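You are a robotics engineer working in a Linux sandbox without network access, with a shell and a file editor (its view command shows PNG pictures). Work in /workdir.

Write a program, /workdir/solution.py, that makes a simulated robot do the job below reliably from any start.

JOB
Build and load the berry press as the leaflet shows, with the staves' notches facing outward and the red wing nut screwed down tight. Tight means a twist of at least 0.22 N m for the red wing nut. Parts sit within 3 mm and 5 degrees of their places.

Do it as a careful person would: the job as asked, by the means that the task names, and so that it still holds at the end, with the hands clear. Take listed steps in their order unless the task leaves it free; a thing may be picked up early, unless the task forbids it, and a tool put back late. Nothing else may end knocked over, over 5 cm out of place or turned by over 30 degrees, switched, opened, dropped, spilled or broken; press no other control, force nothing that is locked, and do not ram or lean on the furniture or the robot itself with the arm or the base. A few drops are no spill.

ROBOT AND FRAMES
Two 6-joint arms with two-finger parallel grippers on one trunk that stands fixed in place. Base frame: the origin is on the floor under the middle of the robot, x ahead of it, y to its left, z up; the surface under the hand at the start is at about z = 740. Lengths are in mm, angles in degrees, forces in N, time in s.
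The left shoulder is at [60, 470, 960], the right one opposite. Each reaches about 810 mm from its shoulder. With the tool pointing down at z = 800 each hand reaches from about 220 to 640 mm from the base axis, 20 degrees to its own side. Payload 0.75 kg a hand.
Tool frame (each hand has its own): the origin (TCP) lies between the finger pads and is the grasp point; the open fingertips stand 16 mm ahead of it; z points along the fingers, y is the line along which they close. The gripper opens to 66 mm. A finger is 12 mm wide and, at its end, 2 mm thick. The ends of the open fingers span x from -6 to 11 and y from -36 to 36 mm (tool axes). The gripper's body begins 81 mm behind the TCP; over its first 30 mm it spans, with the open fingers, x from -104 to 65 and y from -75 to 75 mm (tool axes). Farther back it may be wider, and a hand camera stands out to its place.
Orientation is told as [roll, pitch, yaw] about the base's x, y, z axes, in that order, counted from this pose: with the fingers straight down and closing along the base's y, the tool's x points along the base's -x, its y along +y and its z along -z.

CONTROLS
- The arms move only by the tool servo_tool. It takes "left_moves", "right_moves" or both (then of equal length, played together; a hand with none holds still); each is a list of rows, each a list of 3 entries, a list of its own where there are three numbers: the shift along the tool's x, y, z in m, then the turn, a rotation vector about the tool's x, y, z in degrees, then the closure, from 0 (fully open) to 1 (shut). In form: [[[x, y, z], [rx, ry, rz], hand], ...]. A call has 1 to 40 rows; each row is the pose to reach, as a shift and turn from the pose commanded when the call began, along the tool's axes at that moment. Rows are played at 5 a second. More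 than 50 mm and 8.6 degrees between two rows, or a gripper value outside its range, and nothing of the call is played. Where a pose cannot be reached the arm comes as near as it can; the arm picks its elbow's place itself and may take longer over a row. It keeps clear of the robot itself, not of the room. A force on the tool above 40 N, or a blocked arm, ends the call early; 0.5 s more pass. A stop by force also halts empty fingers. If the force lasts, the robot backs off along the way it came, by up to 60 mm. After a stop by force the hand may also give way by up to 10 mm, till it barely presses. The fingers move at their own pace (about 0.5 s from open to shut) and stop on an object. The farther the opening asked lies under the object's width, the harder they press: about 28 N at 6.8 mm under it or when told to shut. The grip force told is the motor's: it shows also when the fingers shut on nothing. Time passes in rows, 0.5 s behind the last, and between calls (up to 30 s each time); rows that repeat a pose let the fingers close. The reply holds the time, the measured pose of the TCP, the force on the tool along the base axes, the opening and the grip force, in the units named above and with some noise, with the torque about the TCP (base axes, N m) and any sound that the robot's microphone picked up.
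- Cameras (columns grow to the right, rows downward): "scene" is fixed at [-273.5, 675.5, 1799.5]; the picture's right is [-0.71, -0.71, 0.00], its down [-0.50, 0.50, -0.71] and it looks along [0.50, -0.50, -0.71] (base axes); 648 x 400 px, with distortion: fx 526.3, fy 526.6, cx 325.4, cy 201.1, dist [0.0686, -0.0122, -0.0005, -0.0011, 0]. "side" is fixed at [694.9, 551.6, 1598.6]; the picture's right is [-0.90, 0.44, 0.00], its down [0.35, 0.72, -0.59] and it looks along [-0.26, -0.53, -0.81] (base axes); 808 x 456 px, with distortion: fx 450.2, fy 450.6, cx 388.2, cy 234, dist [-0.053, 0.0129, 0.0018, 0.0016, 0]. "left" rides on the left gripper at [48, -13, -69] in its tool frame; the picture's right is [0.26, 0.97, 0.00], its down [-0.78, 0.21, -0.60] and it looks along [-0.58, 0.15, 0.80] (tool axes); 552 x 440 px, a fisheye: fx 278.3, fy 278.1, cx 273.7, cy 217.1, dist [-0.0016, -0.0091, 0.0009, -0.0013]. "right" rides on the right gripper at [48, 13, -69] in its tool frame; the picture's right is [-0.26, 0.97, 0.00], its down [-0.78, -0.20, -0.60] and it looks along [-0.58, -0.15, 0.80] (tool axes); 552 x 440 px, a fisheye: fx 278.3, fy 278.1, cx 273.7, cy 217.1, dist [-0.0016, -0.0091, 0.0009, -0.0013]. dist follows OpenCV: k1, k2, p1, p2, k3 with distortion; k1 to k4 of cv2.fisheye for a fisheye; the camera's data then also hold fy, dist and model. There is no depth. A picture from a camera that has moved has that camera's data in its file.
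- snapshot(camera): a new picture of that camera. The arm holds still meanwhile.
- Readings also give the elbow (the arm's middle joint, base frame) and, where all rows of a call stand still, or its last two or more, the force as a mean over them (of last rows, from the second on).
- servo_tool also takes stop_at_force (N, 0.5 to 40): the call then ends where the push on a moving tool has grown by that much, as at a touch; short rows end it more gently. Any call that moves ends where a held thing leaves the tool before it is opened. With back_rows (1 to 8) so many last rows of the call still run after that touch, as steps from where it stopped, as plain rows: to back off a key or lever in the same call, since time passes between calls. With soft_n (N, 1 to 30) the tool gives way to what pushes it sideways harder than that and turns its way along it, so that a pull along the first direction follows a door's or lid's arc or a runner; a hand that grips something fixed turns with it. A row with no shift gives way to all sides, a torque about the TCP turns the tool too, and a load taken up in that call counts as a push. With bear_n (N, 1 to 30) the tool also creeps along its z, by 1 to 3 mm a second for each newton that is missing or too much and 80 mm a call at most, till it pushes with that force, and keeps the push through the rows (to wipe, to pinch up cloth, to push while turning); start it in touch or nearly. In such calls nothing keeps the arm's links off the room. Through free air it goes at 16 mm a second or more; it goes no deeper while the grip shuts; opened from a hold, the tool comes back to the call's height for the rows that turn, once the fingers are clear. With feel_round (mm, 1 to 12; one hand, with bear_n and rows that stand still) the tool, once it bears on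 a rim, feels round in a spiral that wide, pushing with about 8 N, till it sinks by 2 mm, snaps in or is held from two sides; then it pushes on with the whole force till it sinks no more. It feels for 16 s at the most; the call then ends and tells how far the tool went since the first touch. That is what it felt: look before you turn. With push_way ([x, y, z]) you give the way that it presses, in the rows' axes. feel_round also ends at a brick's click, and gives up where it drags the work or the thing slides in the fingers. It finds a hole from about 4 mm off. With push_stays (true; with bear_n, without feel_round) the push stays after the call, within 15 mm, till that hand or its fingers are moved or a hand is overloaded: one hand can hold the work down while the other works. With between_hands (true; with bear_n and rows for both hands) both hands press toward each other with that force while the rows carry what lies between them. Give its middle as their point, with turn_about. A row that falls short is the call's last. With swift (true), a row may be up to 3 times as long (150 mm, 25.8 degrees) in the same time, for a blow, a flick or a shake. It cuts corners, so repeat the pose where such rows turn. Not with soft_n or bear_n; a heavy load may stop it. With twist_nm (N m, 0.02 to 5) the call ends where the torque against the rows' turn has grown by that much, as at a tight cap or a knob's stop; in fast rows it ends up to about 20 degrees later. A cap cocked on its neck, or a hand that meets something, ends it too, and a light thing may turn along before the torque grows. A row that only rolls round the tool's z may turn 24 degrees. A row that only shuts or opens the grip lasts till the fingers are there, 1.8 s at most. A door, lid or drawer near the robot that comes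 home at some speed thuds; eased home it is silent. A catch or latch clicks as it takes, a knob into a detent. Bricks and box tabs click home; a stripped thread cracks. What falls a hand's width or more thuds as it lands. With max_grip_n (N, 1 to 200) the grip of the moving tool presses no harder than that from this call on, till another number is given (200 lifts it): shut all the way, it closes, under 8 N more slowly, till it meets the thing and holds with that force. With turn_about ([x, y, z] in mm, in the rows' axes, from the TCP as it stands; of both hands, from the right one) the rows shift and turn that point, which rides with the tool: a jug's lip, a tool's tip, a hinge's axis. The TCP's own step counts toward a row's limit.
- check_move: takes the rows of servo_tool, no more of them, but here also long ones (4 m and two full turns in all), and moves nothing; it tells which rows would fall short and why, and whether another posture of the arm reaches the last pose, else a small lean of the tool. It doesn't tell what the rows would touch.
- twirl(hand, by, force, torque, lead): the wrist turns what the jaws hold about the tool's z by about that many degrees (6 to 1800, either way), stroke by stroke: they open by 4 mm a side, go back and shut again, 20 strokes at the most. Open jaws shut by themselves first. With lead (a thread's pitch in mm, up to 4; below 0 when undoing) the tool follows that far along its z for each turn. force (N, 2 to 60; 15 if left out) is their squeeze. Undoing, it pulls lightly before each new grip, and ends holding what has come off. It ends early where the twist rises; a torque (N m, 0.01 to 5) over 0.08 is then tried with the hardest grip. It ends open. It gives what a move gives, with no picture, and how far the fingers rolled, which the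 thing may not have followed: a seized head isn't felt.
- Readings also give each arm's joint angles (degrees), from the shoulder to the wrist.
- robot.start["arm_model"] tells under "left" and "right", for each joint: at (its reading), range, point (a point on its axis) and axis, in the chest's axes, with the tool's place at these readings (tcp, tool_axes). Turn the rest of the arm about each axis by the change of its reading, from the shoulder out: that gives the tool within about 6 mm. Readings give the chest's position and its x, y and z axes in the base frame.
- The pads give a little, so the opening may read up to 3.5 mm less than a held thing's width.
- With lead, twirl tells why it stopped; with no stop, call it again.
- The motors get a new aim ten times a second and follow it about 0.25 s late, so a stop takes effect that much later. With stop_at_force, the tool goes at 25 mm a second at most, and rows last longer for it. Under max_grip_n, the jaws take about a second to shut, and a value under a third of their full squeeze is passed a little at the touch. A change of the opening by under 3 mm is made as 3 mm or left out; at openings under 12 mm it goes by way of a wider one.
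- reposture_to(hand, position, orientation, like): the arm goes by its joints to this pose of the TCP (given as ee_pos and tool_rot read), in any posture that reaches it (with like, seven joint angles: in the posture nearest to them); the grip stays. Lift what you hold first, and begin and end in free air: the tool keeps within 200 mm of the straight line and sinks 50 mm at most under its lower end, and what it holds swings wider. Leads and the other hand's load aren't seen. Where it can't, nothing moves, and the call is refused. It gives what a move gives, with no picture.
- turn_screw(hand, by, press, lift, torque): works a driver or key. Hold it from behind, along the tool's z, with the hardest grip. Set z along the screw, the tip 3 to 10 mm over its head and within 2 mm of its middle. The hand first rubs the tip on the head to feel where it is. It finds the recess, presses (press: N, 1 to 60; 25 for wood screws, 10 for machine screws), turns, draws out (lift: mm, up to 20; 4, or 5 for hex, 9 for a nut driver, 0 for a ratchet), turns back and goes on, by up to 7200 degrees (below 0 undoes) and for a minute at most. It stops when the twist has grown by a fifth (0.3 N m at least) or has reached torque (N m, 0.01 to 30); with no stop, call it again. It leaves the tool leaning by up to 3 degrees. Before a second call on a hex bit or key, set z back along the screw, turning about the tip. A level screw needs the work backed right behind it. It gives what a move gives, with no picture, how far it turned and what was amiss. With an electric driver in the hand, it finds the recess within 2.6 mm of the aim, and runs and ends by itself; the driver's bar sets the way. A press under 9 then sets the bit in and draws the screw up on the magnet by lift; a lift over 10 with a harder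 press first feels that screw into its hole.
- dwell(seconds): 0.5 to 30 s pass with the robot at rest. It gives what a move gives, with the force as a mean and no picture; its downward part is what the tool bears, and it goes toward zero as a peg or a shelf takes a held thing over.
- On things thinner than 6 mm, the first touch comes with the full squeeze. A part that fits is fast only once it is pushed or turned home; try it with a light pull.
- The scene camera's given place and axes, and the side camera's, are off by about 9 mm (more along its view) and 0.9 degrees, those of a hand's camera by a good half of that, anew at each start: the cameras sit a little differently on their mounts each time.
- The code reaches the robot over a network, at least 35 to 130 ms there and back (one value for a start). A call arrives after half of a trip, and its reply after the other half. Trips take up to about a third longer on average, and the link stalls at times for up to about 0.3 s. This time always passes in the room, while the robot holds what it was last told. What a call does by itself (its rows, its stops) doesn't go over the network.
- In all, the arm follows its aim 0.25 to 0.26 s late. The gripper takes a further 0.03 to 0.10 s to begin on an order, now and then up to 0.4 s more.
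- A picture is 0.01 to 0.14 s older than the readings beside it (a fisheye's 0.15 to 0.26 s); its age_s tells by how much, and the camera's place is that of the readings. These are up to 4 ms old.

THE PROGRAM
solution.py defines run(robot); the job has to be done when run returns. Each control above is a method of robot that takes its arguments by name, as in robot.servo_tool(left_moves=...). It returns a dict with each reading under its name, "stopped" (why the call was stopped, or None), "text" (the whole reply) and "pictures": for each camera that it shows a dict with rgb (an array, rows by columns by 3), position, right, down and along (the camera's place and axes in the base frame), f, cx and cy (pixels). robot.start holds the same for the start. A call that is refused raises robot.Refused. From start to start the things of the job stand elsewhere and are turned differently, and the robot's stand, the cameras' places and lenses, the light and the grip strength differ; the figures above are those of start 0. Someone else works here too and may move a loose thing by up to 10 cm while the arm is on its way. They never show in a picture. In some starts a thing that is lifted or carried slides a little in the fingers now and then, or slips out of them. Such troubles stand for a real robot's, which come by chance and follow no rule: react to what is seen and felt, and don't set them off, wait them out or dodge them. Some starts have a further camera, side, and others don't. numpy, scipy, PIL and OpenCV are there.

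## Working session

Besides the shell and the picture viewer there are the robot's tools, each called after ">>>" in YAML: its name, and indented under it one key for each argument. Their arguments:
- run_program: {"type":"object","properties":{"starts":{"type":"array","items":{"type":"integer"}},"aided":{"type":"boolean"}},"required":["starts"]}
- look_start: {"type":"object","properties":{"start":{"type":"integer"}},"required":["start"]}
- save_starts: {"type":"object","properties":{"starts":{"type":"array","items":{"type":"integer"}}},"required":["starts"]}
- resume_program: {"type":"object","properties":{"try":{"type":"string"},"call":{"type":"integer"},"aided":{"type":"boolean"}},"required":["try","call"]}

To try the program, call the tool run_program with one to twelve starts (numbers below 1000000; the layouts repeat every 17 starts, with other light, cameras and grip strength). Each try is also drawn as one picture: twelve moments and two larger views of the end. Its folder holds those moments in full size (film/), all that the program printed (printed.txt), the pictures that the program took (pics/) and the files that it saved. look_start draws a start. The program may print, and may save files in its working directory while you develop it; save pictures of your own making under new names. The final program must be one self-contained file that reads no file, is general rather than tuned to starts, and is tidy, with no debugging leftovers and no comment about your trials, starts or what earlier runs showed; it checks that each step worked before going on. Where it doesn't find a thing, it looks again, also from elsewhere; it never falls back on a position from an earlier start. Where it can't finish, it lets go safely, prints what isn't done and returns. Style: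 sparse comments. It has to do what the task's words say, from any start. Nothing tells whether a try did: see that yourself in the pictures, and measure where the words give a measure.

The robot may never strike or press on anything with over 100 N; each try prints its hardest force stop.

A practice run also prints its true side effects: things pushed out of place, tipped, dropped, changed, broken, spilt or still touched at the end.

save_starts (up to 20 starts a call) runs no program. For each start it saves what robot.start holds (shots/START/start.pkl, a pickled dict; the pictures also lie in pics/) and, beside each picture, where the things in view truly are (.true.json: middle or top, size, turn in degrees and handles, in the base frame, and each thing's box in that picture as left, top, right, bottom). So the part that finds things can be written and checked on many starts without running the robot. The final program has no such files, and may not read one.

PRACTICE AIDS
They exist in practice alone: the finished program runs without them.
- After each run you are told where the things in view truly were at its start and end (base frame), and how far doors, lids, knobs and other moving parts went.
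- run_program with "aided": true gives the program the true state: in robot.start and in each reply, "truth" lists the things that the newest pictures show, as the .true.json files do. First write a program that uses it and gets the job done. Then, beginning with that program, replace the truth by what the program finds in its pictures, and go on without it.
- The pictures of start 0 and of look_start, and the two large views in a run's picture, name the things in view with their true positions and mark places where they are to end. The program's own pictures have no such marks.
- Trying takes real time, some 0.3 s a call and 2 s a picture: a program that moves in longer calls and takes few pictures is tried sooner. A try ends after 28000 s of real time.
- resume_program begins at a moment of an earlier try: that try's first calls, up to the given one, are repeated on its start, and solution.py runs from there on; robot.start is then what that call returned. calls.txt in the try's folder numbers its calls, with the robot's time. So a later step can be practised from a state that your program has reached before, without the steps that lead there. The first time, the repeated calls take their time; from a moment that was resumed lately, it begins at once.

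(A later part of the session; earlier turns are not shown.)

```bash
cd /workdir && cat src/45_plan.py src/55_planner.py
```

```text
# ---------------------------------------------------------------- planning

class Grasp:
    """The tool's pose on a part, with the fingertip pads at a point of it."""

    def __init__(self, point, yaw, tilt, width, slack=12.0, cost=0.0, pad=(4, 0, 8), aside=(0, 0, 0), roll=0):
        self.pads = pose(*pad) @ DOWN @ turn(EY * -tilt)
        self.T = pose(*point, yaw) @ turn(EX * roll) @ inv(self.pads)
        self.entry = pose(*aside) @ self.T
        self.width, self.opening, self.cost = width, min(width + slack, OPEN), cost


TILTS = (0, 12, -12, 24, -24, 35, -35, 40, -40, 45, -45)
GRASPS = {
    STAVE: [Grasp((0, -2.7, 87.5), yaw, tilt, 8.6, 5.5, aside=(0, -1, 0)) for yaw in (0, 180) for tilt in TILTS]
    + [Grasp((0, y, z), yaw, tilt, 29, 7, 1.0) for y, z in ((-2, 88), (0, 83)) for yaw in (90, 270) for tilt in TILTS],
    BAG: [Grasp((x, -0.5 - x * x / 400, z), yaw, tilt, 36.5 - x * x / 200, 8, (x / 14) ** 2 + (z - 44) / 10)
          for x in (0, 19, -19, 24, -24) for z in (44, 50) for yaw in (0, 180) for tilt in TILTS],
    HOOP: [Grasp(polar(a, r, 11.5), a + yaw, tilt, width, 8, cost) for yaw in (90, 270) for tilt in TILTS[:5]
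           for a, r, width, cost in [(0, 79.2, 24.5, 0)] + [(a, 70, 6, 1) for a in (36, 72, 108, 144)]]
    + [Grasp((84, 0, 11), yaw, tilt, 21, 10, 6) for yaw in (0, 180) for tilt in TILTS],
    BOARD: [Grasp((0, 1.5, 31), yaw, tilt, 15, 9) for yaw in range(0, 360, 30) for tilt in TILTS],
    BLOCK: [Grasp((0, 0, 26), 0, tilt, 56) for tilt in TILTS]
    + [Grasp((0, y, 26), 90, tilt, 24, 9, abs(y) / 20) for y in (0, 14, -14) for tilt in TILTS],
    PLATE: [Grasp((0, 0, 16), 0, tilt, 31.6, 16) for tilt in TILTS],
    NUT: [Grasp((0, 0, 15), 0, tilt, 33.2, 16) for tilt in TILTS]
    + [Grasp((0, 0, 16), yaw, tilt, 33.2, 16, 1.0) for yaw in (30, -30) for tilt in TILTS[:7]],
}
SLANTS = [sign * a for sign in (1, -1) for a in (35, 45, 55, 60, 75, 90, 105)]
RIGHTING = {
    STAVE: [Grasp((0, y, z), yaw, tilt, 29, 9, abs(z - 68) / 20) for y in (6, -6) for z in (68, 45) for yaw in (90, 270) for tilt in SLANTS]
    + [Grasp((x, 0, z), yaw, tilt, 14, 9, abs(z - 68) / 20) for x in (8, -8) for z in (68, 45) for yaw in (0, 180) for tilt in SLANTS],
    BLOCK: [Grasp((x, 0, 26), yaw, tilt, 56) for x in (4, -4) for yaw in (0, 180) for tilt in SLANTS]
    + [Grasp((0, y, 26), yaw, tilt, 24, 9) for y in (14, -14) for yaw in (90, 270) for tilt in SLANTS],
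    BOARD: [Grasp(polar(a, r, 6.9) - 26.5 * EY, a + roll, tilt, 13.7, 12, roll=roll)
            for a, r in ((90, 46.5), (65, 45), (115, 45), (40, 45), (140, 45)) for roll in (90, -90) for tilt in span(45, 15)],
    NUT: [Grasp((0, 0, 12), yaw, tilt, 33.2, 16) for yaw in (0, 180) for tilt in SLANTS + [120, -120, 130, -130, 140, -140]]
    + [Grasp((0, y, 12.4), 90 * np.sign(y) + roll, tilt, 24.8, 12, roll=roll) for y in (10, -10) for roll in (90, -90) for tilt in span(45, 15)],
}
TIPPING = {  # turns from which a part falls onto its foot
    BOARD: [a * EX for a in (30, 45, 55)],
    NUT: [a * EX for a in (36, -36, 42, -42)] + [a * EY for a in (40, -40, 60, -60, 76, -76)],
}
BACK = 45.0


class Thing:
    def __init__(self, kind, T):
        self.kind, self.T, self.seat = kind, T, None
        self.amiss = self.jammed = self.shaken = False
        self.failures = Counter()

    @property
    def tumbled(self):
        return not self.seat and lean_of(self.T) > 2

    def points(self):
        return apply(self.T, self.kind.shape.skin(1.5))


class Relief:
    """The heights of all that stands on the table, widened by several margins."""

    CELL, CORNER, SIZE = 1.5, np.array([60.0, -900.0]), (600, 1200)
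    MARGINS = (1.5, 3, 4.5, 7.5, 12, 18)

    def __init__(self, points):
        heights = np.full(self.SIZE, TABLE - 20, np.float32)
        np.maximum.at(heights, self.cells(points), points[:, 2])
        discs = [cv2.getStructuringElement(cv2.MORPH_ELLIPSE, (int(2 * m / self.CELL) + 1,) * 2) for m in self.MARGINS]
        self.levels = [cv2.dilate(heights, disc) + m / 2 for m, disc in zip(self.MARGINS, discs)]

    def cells(self, P):
        return tuple(np.clip((P[:, :2] - self.CORNER) / self.CELL, 0, np.subtract(self.SIZE, 1)).astype(int).T)

    def drop(self, P):
        """How far the points can sink before they meet something."""
        return (P[:, 2] - np.maximum(self.levels[0][self.cells(P)], TABLE)).min()

    def room(self, P):
        """The widest margin that all the points keep."""
        cells, room = self.cells(P), 0.0
        for margin, level in zip(self.MARGINS, self.levels):
            if (P[:, 2] <= level[cells]).any():
                break
            room = margin
        return room


def forearm(side, q):
    """Points along the underside of the forearm."""
    T = pose(*SHOULDER[side], q[0]) @ turn(EY * q[1]) @ pose(*UPPER) @ turn(EY * q[2])
    return apply(T, [(20, y, z) for y in (-20, 0, 20) for z in range(100, 320, 20)]) - 15 * EZ


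def reachable(side, T):
    w = wrist(side, T)
    if norm(w) > REACH or norm(w[:2]) < 170 or w[0] < 70:
        return False
    q = joints(side, T)
    return abs(q[3]) < 80 and 15 < q[4] < 120 and abs(q[5]) < 166


def leeway(side, T):
    """How far the hand keeps from the platform that the arms stand on."""
    return (apply(T, hand_cloud(side, OPEN)[::4])[:, ::2] - PLATFORM).max(1).min()


def lean_to_reach(side, T, point):
    """The pose, tipped toward the shoulder about a point of the tool as far as the arm's length needs."""
    pivot, axis = pose(*apply(T, point)), unit(np.cross(wrist(side, T), EZ))
    for angle in np.arange(0, 40, 0.5):
        leaned = pivot @ turn(axis * angle) @ inv(pivot) @ T
        if norm(wrist(side, leaned)) <= REACH:
            break
    return leaned


def rate(side, T, opening, relief, rise):
    """What it costs to have the fingers open at a pose, come there from behind and rise from there; inf if it can't be."""
    lean, stretch = lean_of(T @ DOWN), norm(wrist(side, shifted(T, rise * EZ)))
    if lean > 65 or stretch > REACH or not reachable(side, T):
        return np.inf
    P, q = apply(T, hand_cloud(side, opening)), joints(side, T)
    overhead = relief.room(forearm(side, q))
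    if P[:, 2].min() < TABLE + 2 or P[:len(HANDS[side].skin(7)), 2].min() < TABLE + 12 or overhead < 7.5:
        return np.inf
    room, free = relief.room(P), min(leeway(side, T), leeway(side, T @ pose(z=-BACK)))
    for back in (15, 30, BACK) if room and lean > 1 else ():
        room = min(room, relief.room(P - back * T[:3, 2]))
    if not room or free < 0:
        return np.inf
    strain = max(0, stretch - 562) / 14 + (q[5] / 200) ** 2 + max(0, 30 - q[4]) / 10
    return 9 / room + (lean / 30) ** 2 + strain + max(0, 20 - free) / 4 + (18 - overhead) / 2


def station(side, kind, T, grasp, relief, rise, period=None):
    """The best way to hold a part at a pose, among those that its symmetry allows: cost and the part's pose."""
    poses = [T @ pose(yaw=a) for a in range(0, 360, period or kind.period)]
    return min(((rate(side, P @ grasp.T, grasp.opening, relief, rise), P) for P in poses), key=lambda option: option[0])


def skewed(side, kind, T, grasp, relief, rise):
    """The best way to take a loose block askew, so that the closing fingers turn it square."""
    poses = [(abs(a) / 8, T @ pose(yaw=a + b)) for a in (15, -15, 28, -28) for b in (0, 180)]
    return min(((extra + rate(side, P @ grasp.T, OPEN, relief, rise), P) for extra, P in poses), key=lambda option: option[0])


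def route(side, start, goal, cloud, point, relief, lowest):
    """Joint angles from one tool pose up, over all that is in the way and down to another."""
    def raised(T, level):
        for _ in range(3):
            T = lean_to_reach(side, shifted(T, EZ * max(0, level - apply(T, cloud)[:, 2].min())), point)
        return T

    def column(T, level):
        low = apply(T, cloud)[:, 2].min()
        return [T] + [raised(T, z) for z in np.arange(level, low, -12)[::-1]]

    def free(T):
        return leeway(side, T) > 10 and relief.room(np.vstack([apply(T, cloud), forearm(side, joints(side, T))])) >= 12

    def drawn_in(T):
        w = wrist(side, T) * [1, 1, 0]
        return shifted(T, unit(w) * min(0, 340 - norm(w)))

    for stops in ([start, goal], [start, drawn_in(start), drawn_in(goal), goal]):
        Q = [joints(side, T) for T in stops]
        Q = np.vstack([np.linspace(a, b, int(np.abs((b - a) * [3, 3, 3, 1, 1, 0.5]).max() / 6) + 2) for a, b in zip(Q, Q[1:])])
        line = [forward(side, q) for q in Q]
        levels = np.array([next((z for z in range(lowest, 1010, 22) if free(raised(T, z))), 1010) for T in line])
        if levels.max() < 1010:
            break
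        log('NO FREE ROUTE', len(stops))  #D
    levels = maximum_filter1d(levels, 7)
    levels = np.minimum(np.maximum.accumulate(levels), np.maximum.accumulate(levels[::-1])[::-1])
    over = [raised(T, z) for T, z in zip(line, levels)]
    return [joints(side, T) for T in column(start, levels[0]) + over + column(goal, levels[-1])[::-1]]


# ---------------------------------------------------------------- choosing moves

def clearance(seat):
    """How far a part has to rise to be free."""
    return seat.depth + 5 if seat else 20


def handiness(shoulder, origin, p):
    """What it costs to use a place of the table for something that comes from the origin."""
    return norm(p - origin) + 3 * abs(norm((p - shoulder)[:2]) - 430)


def cheapest(ways, count):
    """The best few of some ways to hold a part, for each arm."""
    ranked = sorted(ways, key=lambda key: ways[key][0] + key[1].cost)
    return [key for side in SHOULDER for key in [key for key in ranked if key[0] == side][:count]]


class Planner(Bench):
    @staticmethod
    def holds(kind, T, relief, rise, how=station):
        """Cost and pose for each arm and grasp that can hold a part there."""
        found = {(side, grasp): how(side, kind, T, grasp, relief, rise) for side in SHOULDER for grasp in GRASPS[kind]}
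        return {key: value for key, value in found.items() if value[0] < np.inf}

    def takes(self, thing):
        """The ways to take a part from where it is."""
        relief = self.relief(thing)
        found = self.holds(thing.kind, thing.T, relief, clearance(thing.seat))
        if thing.kind is BLOCK and not thing.seat and min([cost for cost, _ in found.values()], default=np.inf) > 4:
            askew = self.holds(BLOCK, thing.T, relief, clearance(None), skewed)
            found = {key: value for key, value in askew.items() if key[1].width < 30} | found
        return found

    def spots(self, kind, relief, order, tight=False, rest=None):
        """Free poses on the table, in the order of a cost of their places."""
        nearest = max(self.front + (10 if tight else kind.radius - 10), 245)
        places = [np.array([x, y, TABLE]) for x in np.arange(nearest, 640, 20) for y in range(-560, 561, 20)]
        period, rest, skin = kind.period if rest is None else 360, np.eye(4) if rest is None else rest, kind.shape.skin(4)
        cloud = np.vstack([skin, apply(rest, skin)]) * [1, 1, 0]
        for p in sorted(places, key=order)[:500]:
            for yaw in range(0, period, 45):
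                if relief.room(apply(pose(*p, yaw), cloud)) >= (7.5 if tight else 12):
                    yield pose(*p, yaw) @ rest

    def halts(self, thing, seat, relief):
        """Where a part may be put down to be taken up anew: the pose, the seat if it is one, and what that costs."""
        for other in SEATS[thing.kind]:
            if other is not seat and all(t.seat is not other for t in self.things):
                yield self.base @ other.at, other, 7 if other.play else 3
        for tight in (False, True):
            for T in self.spots(thing.kind, relief, lambda p: max(norm((p - s)[:2]) for s in SHOULDER.values()), tight):
                yield T, None, (20 if thing.kind is STAVE else 3) + 10 * tight

    def righting(self, thing):
        """A move that gets a fallen part onto its foot, or else lays it down so that this can be done."""
        kind, relief, grasps = thing.kind, self.relief(thing), GRASPS[thing.kind] + RIGHTING.get(thing.kind, [])
        rests = [(kind.resting(way), norm(way) / 30) for way in [np.zeros(3)] + TIPPING.get(kind, [])]
        if kind in (STAVE, BLOCK):
            rests.append((max((kind.resting(90 * axis) for axis in (EX, -EX, EY, -EY)), key=lambda R: R[2, :3] @ thing.T[2, :3]), None))

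        def costs(side, T, grasps):
            found = {grasp: rate(side, T @ grasp.T, grasp.opening, relief, clearance(None)) + grasp.cost for grasp in grasps}
            return {grasp: cost for grasp, cost in found.items() if cost < np.inf}
        steep, options = [grasp for grasp in RIGHTING.get(kind, []) if lean_of(grasp.T @ DOWN) < 58], []
        for side in SHOULDER:
            picks = {grasp: cost + 2 * thing.failures[side, grasp] for grasp, cost in costs(side, thing.T, grasps).items()}
            for rest, extra in rests:
                leans = {grasp: lean_of(rest @ grasp.T @ DOWN) for grasp in picks}
                usable = sorted((g for g in picks if leans[g] < 62), key=lambda g: picks[g] + (leans[g] / 30) ** 2)[:8]
                order = partial(handiness, SHOULDER[side], thing.T[:3, 3])
                for goal in islice(self.spots(kind, relief, order, rest=rest), 400 if usable else 0):
                    ends = costs(side, goal, usable)
                    onward = 10 + min(costs(side, goal, steep).values(), default=np.inf) if ends and extra is None else extra
                    options += [(picks[grasp] + cost + onward, thing, self.arms[side], grasp, thing.T, goal, None) for grasp, cost in ends.items()]
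        best = min(options, key=lambda o: o[0], default=[np.inf])
        log('RIGHT', kind.name, 'cost %.1f' % best[0], len(options), best[0] < np.inf and lean_of(best[5]))  #D
        return best[1:] if best[0] < np.inf else None

    def plan(self, things, seat):
        """The next move toward filling a seat: thing, arm, grasp, the thing's pose, its goal and the seat there."""
        kind, picks, options = seat.kind, {thing: self.takes(thing) for thing in things}, []
        if kind is STAVE:
            awkward = [t for t in things if picks[t] and min(cost + key[1].cost * 9 for key, (cost, _) in picks[t].items()) > 9]
            things = [t for t in things if t.seat] or awkward or things
        relief = self.relief(*things[:len(things) == 1], *[t for t in things if t.seat is seat])
        if kind is HOOP:
            relief = self.relief(*things, *self.of(STAVE))
        ends = self.holds(kind, self.base @ seat.at, relief, clearance(seat), partial(station, period=15) if kind is NUT else station)
        if kind in (PLATE, NUT):
            ends = {key: (cost + (lean_of(key[1].T @ DOWN) / 20) ** 2, T) for key, (cost, T) in ends.items()}

        def pair(thing, places, then, there):
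            for key in picks[thing].keys() & places.keys():
                cost = picks[thing][key][0] + places[key][0] + key[1].cost + then + 2 * thing.failures[key]
                options.append((cost, thing, self.arms[key[0]], key[1], picks[thing][key][1], places[key][1], there))
        for thing in things:
            pair(thing, ends, 0, seat)
        if ends and min([o[0] for o in options], default=99) > (8 if seat.narrow else 11):
            thing = min(things, key=lambda t: min([cost for cost, _ in picks[t].values()], default=np.inf))
            first, last = cheapest(picks[thing], 12), cheapest(ends, 12)
            relief, enough = self.relief(thing), len(options) + 100
            for T, there, extra in self.halts(thing, seat, relief) if first else ():
                rise = clearance(there)
                onward = min(station(side, kind, T, grasp, relief, rise)[0] + ends[side, grasp][0] + grasp.cost for side, grasp in last)
                if onward < np.inf:
                    places = {key: station(key[0], kind, T, key[1], relief, rise) for key in (picks[thing] if there else first)}
                    pair(thing, {key: place for key, place in places.items() if place[0] < np.inf}, onward + extra, there)
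                if len(options) > enough:
                    break
        best = min(options, key=lambda o: o[0], default=[np.inf])
        log('plan', kind.name, SEATS[kind].index(seat), 'cost %.1f' % best[0], len(ends), [len(p) for p in picks.values()])  #D
        return best[1:] if best[0] < np.inf else None

    @staticmethod
    def awkwardness(p):
        """About how many extra moves the job takes with the base at this point."""
        left, right = (norm((p - SHOULDER[side])[:2]) for side in ('left', 'right'))
        ring = np.array([p + polar(a, 62) for a in range(0, 360, 18)])
        far = [np.linalg.norm((ring - SHOULDER[side])[:, :2], axis=1) > 564 for side in ('left', 'right')]
        if min(left, right) > 530 or (far[0] & far[1]).any():
            return 100 + min(left, right) / 100
        return far[0].sum() * 0.6 + np.clip((right - 570) / 16, 0, 7)

    def better_place(self):
        """A pull on the base that pays, if any: the arm, the shift, and the parts that lie in the way."""
        here = self.base[:3, 3]
        movable = [t for t in self.things if t.kind not in (STAVE, BAG)]
        fixed = np.vstack([t.points()[::5] for t in self.things + self.fixtures if t not in movable] + [self.walls])
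        trees = [cKDTree(P[:, :2]) for P in [fixed] + [t.points()[::5] for t in movable]]
        feet = np.vstack([BASE.skin(4), SPOUT.skin(4)]) @ self.base[:3, :3].T
        feet = feet[np.linalg.norm(feet[:, :2], axis=1) > 100][::4, :2]

        def room(p):
            return np.array([min(tree.query(feet + p[:2])[0].min(), tree.query(p[:2])[0] - 98) for tree in trees])
        needed, best = np.minimum(room(here) - 1, 12), (self.awkwardness(here), None, None, [])
        for side, aslant, length in product(SHOULDER, span(24, 6), range(20, 200, 10)):
            shift = polar(heading(SHOULDER[side] - here) + aslant, length)
            goal = here + shift
            cost = max(self.awkwardness(goal + polar(a, 7)) for a in (-45, 45)) + 1 + length / 120 + (aslant / 14) ** 2
            if cost >= best[0] or goal[0] < min(self.front + 100, here[0]) or room(goal)[0] < 18:
                continue
            blocked = (room(goal) < 18) | (np.array([room(p) for p in np.linspace(here, goal, 10)]) < needed).any(0)
            cost += 2.5 * blocked.sum()
            if not blocked[0] and cost < best[0] and self.rim_grasp(side, shift) is not None:
                best = cost, side, shift, [t for t, b in zip(movable, blocked[1:]) if b]
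        return best[1:]

    def clearing(self, thing, shift):
        """A move that takes a part out of the way of the base."""
        kind, relief = thing.kind, self.relief(thing)
        picks = self.takes(thing)
        first = sorted(picks, key=lambda key: picks[key][0] + key[1].cost)[:10]
        track = np.linspace(self.base[:3, 3], self.base[:3, 3] + shift, 10)
        home = SHOULDER[min(SHOULDER, key=lambda side: norm(thing.T[:3, 3] - SHOULDER[side]))]

        def order(p):
            close = np.linalg.norm(track - p, axis=1).min() < 145 + kind.radius
            return norm(p - thing.T[:3, 3]) + 3 * max(0, abs(norm((p - home)[:2]) - 430) - 110) + 1e4 * close
        for T in self.spots(kind, relief, order):
            for side, grasp in first:
                cost, goal = station(side, kind, T, grasp, relief, clearance(None))
                if cost < 3.5:
                    return thing, self.arms[side], grasp, picks[side, grasp][1], goal, None
        return None

    def rim_grasp(self, side, shift):
        """A tool pose on the base's rim from which an arm can draw it that way."""
        poses = [pose(*self.base[:3, 3], heading(shift)) @ Grasp((94.2, 0, 59.5), yaw, 0, 5).T for yaw in (90, 270)]
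        return next((T for T in poses if reachable(side, T) and reachable(side, shifted(T, 1.3 * shift))), None)
```

```bash
cd /workdir && cat src/50_bench.py
```

```text
# ---------------------------------------------------------------- the bench

class Seat:
    """A place on the press: its pose on the base and the depth to which it holds a part.

    The part comes from `aside` to the `mouth` and goes down by `stages`; into a `narrow` one it creeps.
    It slides home by itself from the height `fall`, and is in when it seems no higher than `proud`.
    Where the seat doesn't guide it, `play` is how far off it may end.
    """

    def __init__(self, kind, at, depth, stages, aside=(0, 0), mouth=(0, 0), narrow=False, fall=0.0, proud=4.0, play=None):
        self.kind, self.at, self.depth, self.stages = kind, at, depth, stages
        self.aside, self.mouth, self.narrow = pose(*aside), pose(*mouth), narrow
        self.fall, self.proud, self.play = fall, proud, play

    def error(self, T):
        """How far a part at this pose on the base is from its place, along and about the seat's axes."""
        T = inv(self.at) @ T
        spin = wrap(yaw_of(T), self.kind.period) * (self.kind not in (PLATE, NUT))
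        return np.r_[apply(T, self.kind.middle) - self.kind.middle, lean_of(T), spin]

    def rejects(self, T):
        d = self.error(T)
        return bool(d[2] > self.proud or d[3] > 12 or (abs(d[4]) > 3.3 and self.kind is not STAVE) or (self.play and norm(d[:2]) > self.play))


LOAD, THREAD = FLOOR + 62, 195.0
SEATS = {
    BAG: [Seat(BAG, pose(yaw=a) @ pose(y=29.5, z=FLOOR), 17.5, [7.5], (0, 12), play=1.9) for a in (0, 180)],
    STAVE: [Seat(STAVE, pose(yaw=a) @ pose(y=62.7, z=FLOOR), 17.5, [7.5], (0, 8), proud=8) for a in range(0, 360, 36)],
    HOOP: [Seat(HOOP, pose(z=FLOOR + 77.6), 18, [], fall=10.5, play=2.0)],
    BOARD: [Seat(BOARD, pose(yaw=a) @ pose(y=27.5, z=LOAD), 33, [29, 24, 18], (0, 12), (0, -1.6), narrow=True, play=2.2)
            for a in (0, 180)],
    BLOCK: [Seat(BLOCK, pose(yaw=a) @ pose(x=24, z=LOAD + 13.7), 27, [17, 6], (10, 0), (2, 0), play=2.0) for a in (0, 180)],
    PLATE: [Seat(PLATE, pose(z=LOAD + 49.7), SPINDLE_TOP - LOAD - 49.7, [49, 43, 30], narrow=True)],
    NUT: [Seat(NUT, pose(z=THREAD), SPINDLE_TOP - THREAD, [11], narrow=True, fall=3)],
}
SWEEPS = ([(-5, 250, -5), (25, 250, -5), (55, 270, -5), (55, 470, 8), (25, 470, 8), (-5, 470, 8)],
          [(-20, 380, 0), (10, 360, 0), (40, 360, 0), (70, 400, 0), (40, 520, 15), (10, 520, 15), (10, 210, -15), (40, 210, -15)])
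ARM_DOUBT, TUMBLED = (4, 4, 3, 0.6, 0.6, 0.6), (6, 6, 6, 3, 3, 8)
PLAY = {BAG: (2, 1, 2.5, 1.5, 0.5, 5), HOOP: (2.5, 0.7, 2.5, 4, 5, 2.5)}


class Unfinished(Exception):
    pass


class Bench:
    """What is known of the table, and the ways to look at it and to move over it."""

    def __init__(self, robot):
        self.arms = {side: Arm(robot, side) for side in SHOULDER}
        self.base = self.front = self.busy = None
        self.things, self.missing, self.fixtures, self.walls = [], [], [], np.zeros((0, 3))

    def of(self, kind):
        return [thing for thing in self.things if thing.kind is kind]

    def relief(self, *without):
        press = apply(self.base, np.vstack([BASE.skin(1.5), SPINDLE.skin(1.5), SPOUT.skin(1.5)]))
        loose = [thing.points() for thing in self.things + self.fixtures if thing not in without]
        return Relief(np.vstack([press, self.walls + 330 * EZ] + loose))

    @staticmethod
    def outlook(side, angle, radius, tilt, z=1030):
        angle *= -np.sign(SHOULDER[side][1])
        return pose(*(SHOULDER[side] + polar(angle, radius))[:2], z, angle) @ turn(EY * -tilt) @ DOWN

    def cloud(self, arm):
        """Points of the hand and its load in the tool's frame, and the lowest of them."""
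        if arm.held:
            shape = arm.held.kind.shape
            return np.vstack([hand_cloud(arm.side, round(arm.width)), apply(arm.grip, shape.skin(4))]), arm.grip[:3, 3]
        return hand_cloud(arm.side, round(arm.width)), np.array([4.0, 0, 16])

    def travel(self, arm, goal):
        if self.busy not in (None, arm):
            self.park(self.busy)
        self.busy = arm
        if not arm.synced:
            arm.sync()
        path = route(arm.side, arm.tool, goal, *self.cloud(arm), self.relief(arm.held), 780 if arm.held else 825)
        arm.sag = SAG
        arm.follow(path + np.linspace(0, arm.offset - arm.bias, len(path)), CARRY if arm.held else FAST)
        arm.offset = arm.bias
        log('arrived', change(goal, arm.tool))  #D

    def park(self, arm):
        self.busy = None
        goal = self.outlook(arm.side, -10, 260, 0, 1060)
        if self.base is None:
            arm.follow([joints(arm.side, goal)], FAST, 0)
        else:
            self.travel(arm, goal)
        self.busy = None

    def sweep(self, arm, goals):
        shots = []
        for goal in goals:
            if self.base is None:
                arm.follow([joints(arm.side, goal)], FAST)
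            else:
                self.travel(arm, goal)
            shots.append((arm.picture(), arm.q))
        self.park(arm)
        return shots

    def closeups(self, side):
        """Tool poses from which an arm sees the base from as near as it can."""
        for aslant in (-25, 25):
            yaw = heading(self.base[:3, 3] - SHOULDER[side]) + aslant
            reach = (self.base[:3, 3] - polar(yaw, 110) - SHOULDER[side]) * [1, 1, 0]
            p = SHOULDER[side] + unit(reach) * min(norm(reach), 590)
            yield lean_to_reach(side, pose(*p[:2], 985, yaw) @ DOWN, np.zeros(3))

    def tune_arms(self, shots):
        base, offsets = calibrate([arm.view(*shot) for arm in shots for shot in shots[arm]])
        if base is not None:
            self.base = base
            for arm in shots:
                arm.offset = arm.bias = offsets[arm.side]
            log('base', offset(base), offsets)  #D

    def survey(self):
        """Looks the table over, tunes cameras and arms on the base, and notes where the parts are."""
        for arm in self.arms.values():
            arm.sync()
            self.park(arm)
        shots = {arm: [] for arm in self.arms.values()}
        for places in SWEEPS:
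            for arm in shots:
                shots[arm] += self.sweep(arm, [self.outlook(arm.side, *place) for place in places])
                arm.tune_camera(shots[arm])
            self.tune_arms(shots)
            if self.base is None:
                continue
            for arm in shots:
                shots[arm] += self.sweep(arm, self.closeups(arm.side))
            self.tune_arms(shots)
            views = [arm.view(*shot) for arm in shots for shot in shots[arm]]
            self.front, self.walls, self.things, self.fixtures = table_front(views), walls(views), [], []
            log('front', self.front)  #D
            if min([self.gather(views, kind) for kind in (HOOP, STAVE, BAG, NUT, PLATE, BLOCK, BOARD)]) > 0.3:
                break
        if self.base is None:
            raise Unfinished('the press base was not found')

    def overlooks(self, p):
        """Arms and tool poses from which a point of the table and its surroundings can be seen."""
        side = min(SHOULDER, key=lambda side: norm(p - SHOULDER[side]))
        reach, inward = (p - SHOULDER[side])[:2], -np.sign(SHOULDER[side][1])
        for aslant, short in ((0, 70), (14, 130), (-14, 130), (0, 0)):
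            radius = np.clip(norm(reach) - short, 210, 470)
            tilt = np.clip((norm(reach) - short - radius) / 6, -15, 20)
            T = self.outlook(side, np.clip(inward * heading(reach) + aslant, -30, 70), radius, tilt)
            yield self.arms[side], T @ pose(yaw=2.2 * inward * aslant)

    def lose(self, thing):
        """Gives up a part's place. A stave is looked for later, when those in the rack no longer hide it."""
        log('LOST', thing.kind.name, thing.T[:3, 3])  #D
        self.things.remove(thing)
        if thing.kind is STAVE and norm((thing.T - self.base)[:2, 3]) > 150:
            self.missing.append(thing)
        else:
            self.find(thing)

    def witness(self, arm, goal, colour):
        self.travel(arm, goal)
        if arm.width < OPEN - 4:
            arm.open()
        press = apply(self.base, np.vstack([BASE.skin(1.5), SPINDLE.skin(1.5)]))
        return Witness(arm.view(), colour, [press] + [t.points() for t in self.things + self.fixtures if t.kind is not HEAP])

    def places(self, p, reach):
        """A grid of points round a place, at several heights over what stands there."""
        x, y = np.clip(p[0] + span(reach, 6), self.front - 30, 720), np.clip(p[1] + span(reach, 6), -700, 700)
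        P, relief = np.stack(np.meshgrid(np.unique(x), np.unique(y), 0.0), -1), self.relief()
        ground = np.maximum(relief.levels[0][relief.cells(P.reshape(-1, 3))], TABLE).reshape(*P.shape[:3], 1)
        return P + (ground + np.array([[6], [18], [35], [60]])) * EZ

    def find(self, thing):
        """Looks for a part: first near the place where it was, then all over the table."""
        kind, p, witnesses, tried = thing.kind, thing.T[:3, 3], [], []
        near = list(self.overlooks(p))
        tours = [(near[:1], 0), (near[1:3], 170), (near[3:], 250)]
        tours += [([(arm, self.outlook(side, *place)) for place in sweep], 1200) for sweep in SWEEPS for side, arm in self.arms.items()]
        shaken, thing.shaken, thing.seat, thing.amiss = thing.shaken, True, None, False
        for tour, reach in tours:
            with self.avoiding(p):
                witnesses += [self.witness(arm, goal, kind.shape.colour) for arm, goal in tour]
            for witness in witnesses[-len(tour):]:
                witness.view.own += [Body(t.kind.parts, t.T, seen=0) for t in self.of(kind)]
            bodies = [body for witness in witnesses[-len(tour):] for body in spot(witness.view, kind)]
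            bodies = sorted((b for b in bodies if b.merit > 0.2 and self.vacant(b)), key=lambda b: -b.merit)
            log('search', *[(round(float(b.merit), 2), offset(b.T)[[0, 1, 2, 5]]) for b in bodies[:3]])  #D
            if bodies and bodies[0].merit > 0.3 and not shaken:
                thing.T = bodies[0].T
                return self.things.append(thing)
            hints = [b.T[:3, 3] for b in bodies[:1]] + list(leads(witnesses, self.places(p, reach), kind.radius)) if reach else []
            for hint in islice((h for h in hints if all(norm((h - old)[:2]) > 40 for old in tried)), 3):
                tried.append(hint)
                if self.study(thing, hint, [b.T for b in bodies]):
                    return self.things.append(thing)
        raise Unfinished('the ' + kind.name + ' was not found again')

    @contextmanager
    def avoiding(self, p):
        """Keeps the hands off a place where something may stand."""
        self.fixtures.append(Thing(HEAP, pose(p[0], p[1], TABLE)))
        try:
            yield
        finally:
            self.fixtures.pop()

    def vantages(self, p):
        """An arm and tool poses from which it sees a point from near by and from several sides."""
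        side, relief = min(SHOULDER, key=lambda side: norm(p - SHOULDER[side])), self.relief()
        goals = []
        for aslant in (-90, -45, 0, 45, 90):
            points = [np.array([-60, 0, height]) for height in (110, 150, 190)]
            ways = [lean_to_reach(side, pose(*p, heading(p - SHOULDER[side]) + aslant) @ pose(*point) @ DOWN, point) for point in points]
            goals += [T for T in ways if rate(side, T, OPEN, relief, 0) < np.inf and relief.room(apply(T, hand_cloud(side, OPEN))) > 7][:1]
        return self.arms[side], goals

    def study(self, thing, p, hunches):
        """Looks at a place from several sides for a part in any attitude; False if it isn't there."""
        kind, places, middle = thing.kind, self.places(p, 42).reshape(-1, 3), pose(*thing.kind.middle)
        with self.avoiding(p):
            arm, goals = self.vantages(np.r_[p[:2], np.median(places[:, 2]) - 5])
            witnesses = [self.witness(arm, goal, ON_TABLE.get(kind.shape.colour, kind.shape.colour)) for goal in goals]
        if not witnesses:
            return False
        search, fits = Search(kind, witnesses, self.relief()), []
        for T in search.variants(search.best(places)) + [T @ middle for T in hunches if norm((T[:3, 3] - p)[:2]) < 50][:2]:
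            probe, scores = Thing(kind, T @ inv(middle)), []
            for witness in witnesses:
                body = self.look(arm, {probe: TUMBLED}, False, 12, copy(witness.view))[1][probe]
                scores.append((body.score, body.count))
                probe.T = body.T if body.score > 0.4 and body.count > 25 else probe.T
            scores, counts = np.transpose(scores)
            fits.append((np.average(scores, weights=counts), search.score((probe.T @ middle)[None])[1][0], counts.sum(), probe.T))
            log('  fit', *fits[-1][:3], T[:3, 3], T[2, :3], scores)  #D
        edges, colour, count, T = max(fits, key=lambda f: f[0] + 0.5 * f[1])
        log('study', kind.name, p, len(goals), edges, colour, count, apply(T, kind.middle), 'lean %.0f' % lean_of(T), true_pose(kind, T))  #D
        if edges < 0.4 or colour < 0.1 or count < 80:
            return False
        thing.T = kind.settled(T)
        return True

    def check_base(self, arm):
        view, bodies = self.look(arm, press=True, reach=20)
        if view.score > 0.5:
            arm.adopt(view)
        return view.score > 0.5

    def place_base(self, arm):
        """Measures where the base has been shifted to, and takes along what is seated on it; False if it isn't seen."""
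        pic, steady, fits = arm.picture(), (1, 1, 3, 0.5, 0.5, 0.3), []
        found = sight_base(arm.view(pic), steady, yaw_of(self.base))
        load = [(t.kind.shape, inv(self.base) @ t.T) for t in self.things if t.seat]
        for spin in span(18, 9):
            view, body = arm.view(pic), Body(PRESS + load, (found[1] if found else self.base) @ pose(yaw=spin), (8, 8, 0, 0, 0, 3))
            fit(view, [body], steady, 24)
            fits.append((view, body))
        view, body = max(fits, key=lambda f: f[1].score)
        log('place base %.2f' % body.score, bool(found), change(self.base, body.T))  #D
        show(view, {'press': body})  #D
        if body.score < (0.42 if load else 0.63):
            return False
        for thing in self.things:
            thing.T = body.T @ inv(self.base) @ thing.T if thing.seat else thing.T
        self.base = body.T
        arm.adopt(view)
        return True

    def find_base(self):
        for arm, goal in self.overlooks(self.base[:3, 3]):
            self.travel(arm, goal)
            if self.place_base(arm):
                return
        raise Unfinished('the press base was not found again')

    def vacant(self, body):
        """Whether a body that was seen can be a further part, going by the ones that are known."""
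        kind, eye = body.kind, body.view.camera[:3, 3]
        p = apply(body.T, kind.middle)
        if any(np.linalg.norm((t.points() - p)[:, :2], axis=1).min() < 8 for t in self.things):
            return False
        known = [(t.kind.shape, t.T, 1) for t in self.things]
        explained = covered(eye, eye + 3 * (apply(body.T @ kind.parts[0][1], kind.shape.skin(6)) - eye), known).mean()
        return explained < 0.5 and norm((p - self.base[:3, 3])[:2]) > 80 and p[0] > self.front - 50

    def gather(self, views, kind):
        """Adds the missing parts of a kind that the views show; returns the least merit among them."""
        merits = [1.0]
        for group, fixture, shifts in ((STAVE_ROWS, RACK, span(88, 44)), (BAG_PAIR, TRAY, [0])):
            best = group.shape is kind.shape and not self.of(kind) and spot_group(views, group, shifts)
            if best and best.merit > 0.2:
                facing = best.T @ pose(yaw=180 * (best.T[0, 1] > 0))
                self.things += [Thing(kind, facing @ at) for _, at in group.parts]
                self.fixtures.append(Thing(fixture, best.T))
                merits.append(best.merit)
                log('group', group.name, offset(best.T), best.merit)  #D
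        if len(self.of(kind)) < len(SEATS[kind]):
            for body in sorted((body for view in views for body in spot(view, kind)), key=lambda b: -b.merit):
                if len(self.of(kind)) < len(SEATS[kind]) and body.merit > 0.2 and self.vacant(body):
                    self.things.append(Thing(kind, body.T))
                    merits.append(body.merit)
                    log('found', kind.name, offset(body.T), body.merit)  #D
        return min(merits) * (len(self.of(kind)) == len(SEATS[kind]))

    @staticmethod
    def feel_grip(arm, view):
        """Measures how the part sits in the fingers: much as before, unless the picture speaks against that."""
        play = np.array(PLAY.get(arm.held.kind, (2.5, 0.7, 2.5, 1.5, 5, 2.5)))
        droop, twist = (span(2 * s, 2) if s > 3 else [0] for s in play[3::2])
        pitch = span(12, 1.5) if play[4] > 3 else [0]
        kept, slid = (Body(arm.held.kind.parts, arm.grip, share * play, held=True, pivot=arm.grasp.pads) for share in (0.25, 1))
        swing(view, slid, [span(6, 2), [0], span(6, 2), droop, pitch, twist])
        fit(view, [slid], reach=6)
        fit(view, [kept], reach=3)
        best = slid if slid.score > max(kept.score + 0.03, 0.32) else kept
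        log('grip %.2f %.2f' % (kept.score, slid.score), best.d)  #D
        arm.grip = best.T

    def look(self, arm, doubts=None, press=False, reach=14, view=None):
        """Fits the press and the doubted things to a picture, and to a new one the held part; returns the view and the bodies."""
        fresh, view, doubts = not view, view or arm.view(), doubts or {}
        view.masks.update({colour: view.mask(shade) for colour, shade in (ON_PRESS if press or arm.held else ON_TABLE).items()})
        if arm.held and fresh:
            self.feel_grip(arm, view)
        bodies = {'press': Body(PRESS, self.base, seen=press)}
        for thing in dict.fromkeys([*self.things, *doubts]):
            if thing is arm.held:
                bodies[thing] = Body(thing.kind.parts, arm.grip, held=True)
            elif norm(thing.T[:3, 3] - view.camera[:3, 3]) < 330 or thing in doubts:
                middle = pose(*apply(thing.T, thing.kind.middle), yaw_of(thing.T))
                bodies[thing] = Body(thing.kind.parts, thing.T, doubts.get(thing, 0), pivot=middle, seen=thing in doubts)
        fit(view, list(bodies.values()), ARM_DOUBT, reach)
        show(view, bodies)  #D
        return view, bodies

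    def register(self, arm, doubts=None, reach=16):
        """Measures where the hand is over the press, searching round the expected place; False if the press isn't there."""
        views = [self.look(arm, doubts, True, reach)[0]]
        for shift in sorted(product(span(24, 12), span(24, 12), [0]), key=norm):
            if views[-1].score > 0.43:
                break
            view = arm.view(views[0].pic)
            view.tool = shifted(view.tool, shift)
            views.append(self.look(arm, doubts, True, 16, view)[0])
        views[0].score += 0.1
        view = max(views, key=lambda view: view.score)
        log('aim %.2f' % (view.score - 0.1 * (view is views[0])), 'TRIES %d' % len(views) if len(views) > 1 else '', change(arm.tool, view.tool))  #D
        if view.score > 0.33:
            arm.adopt(view)
        return view.score > 0.33
```

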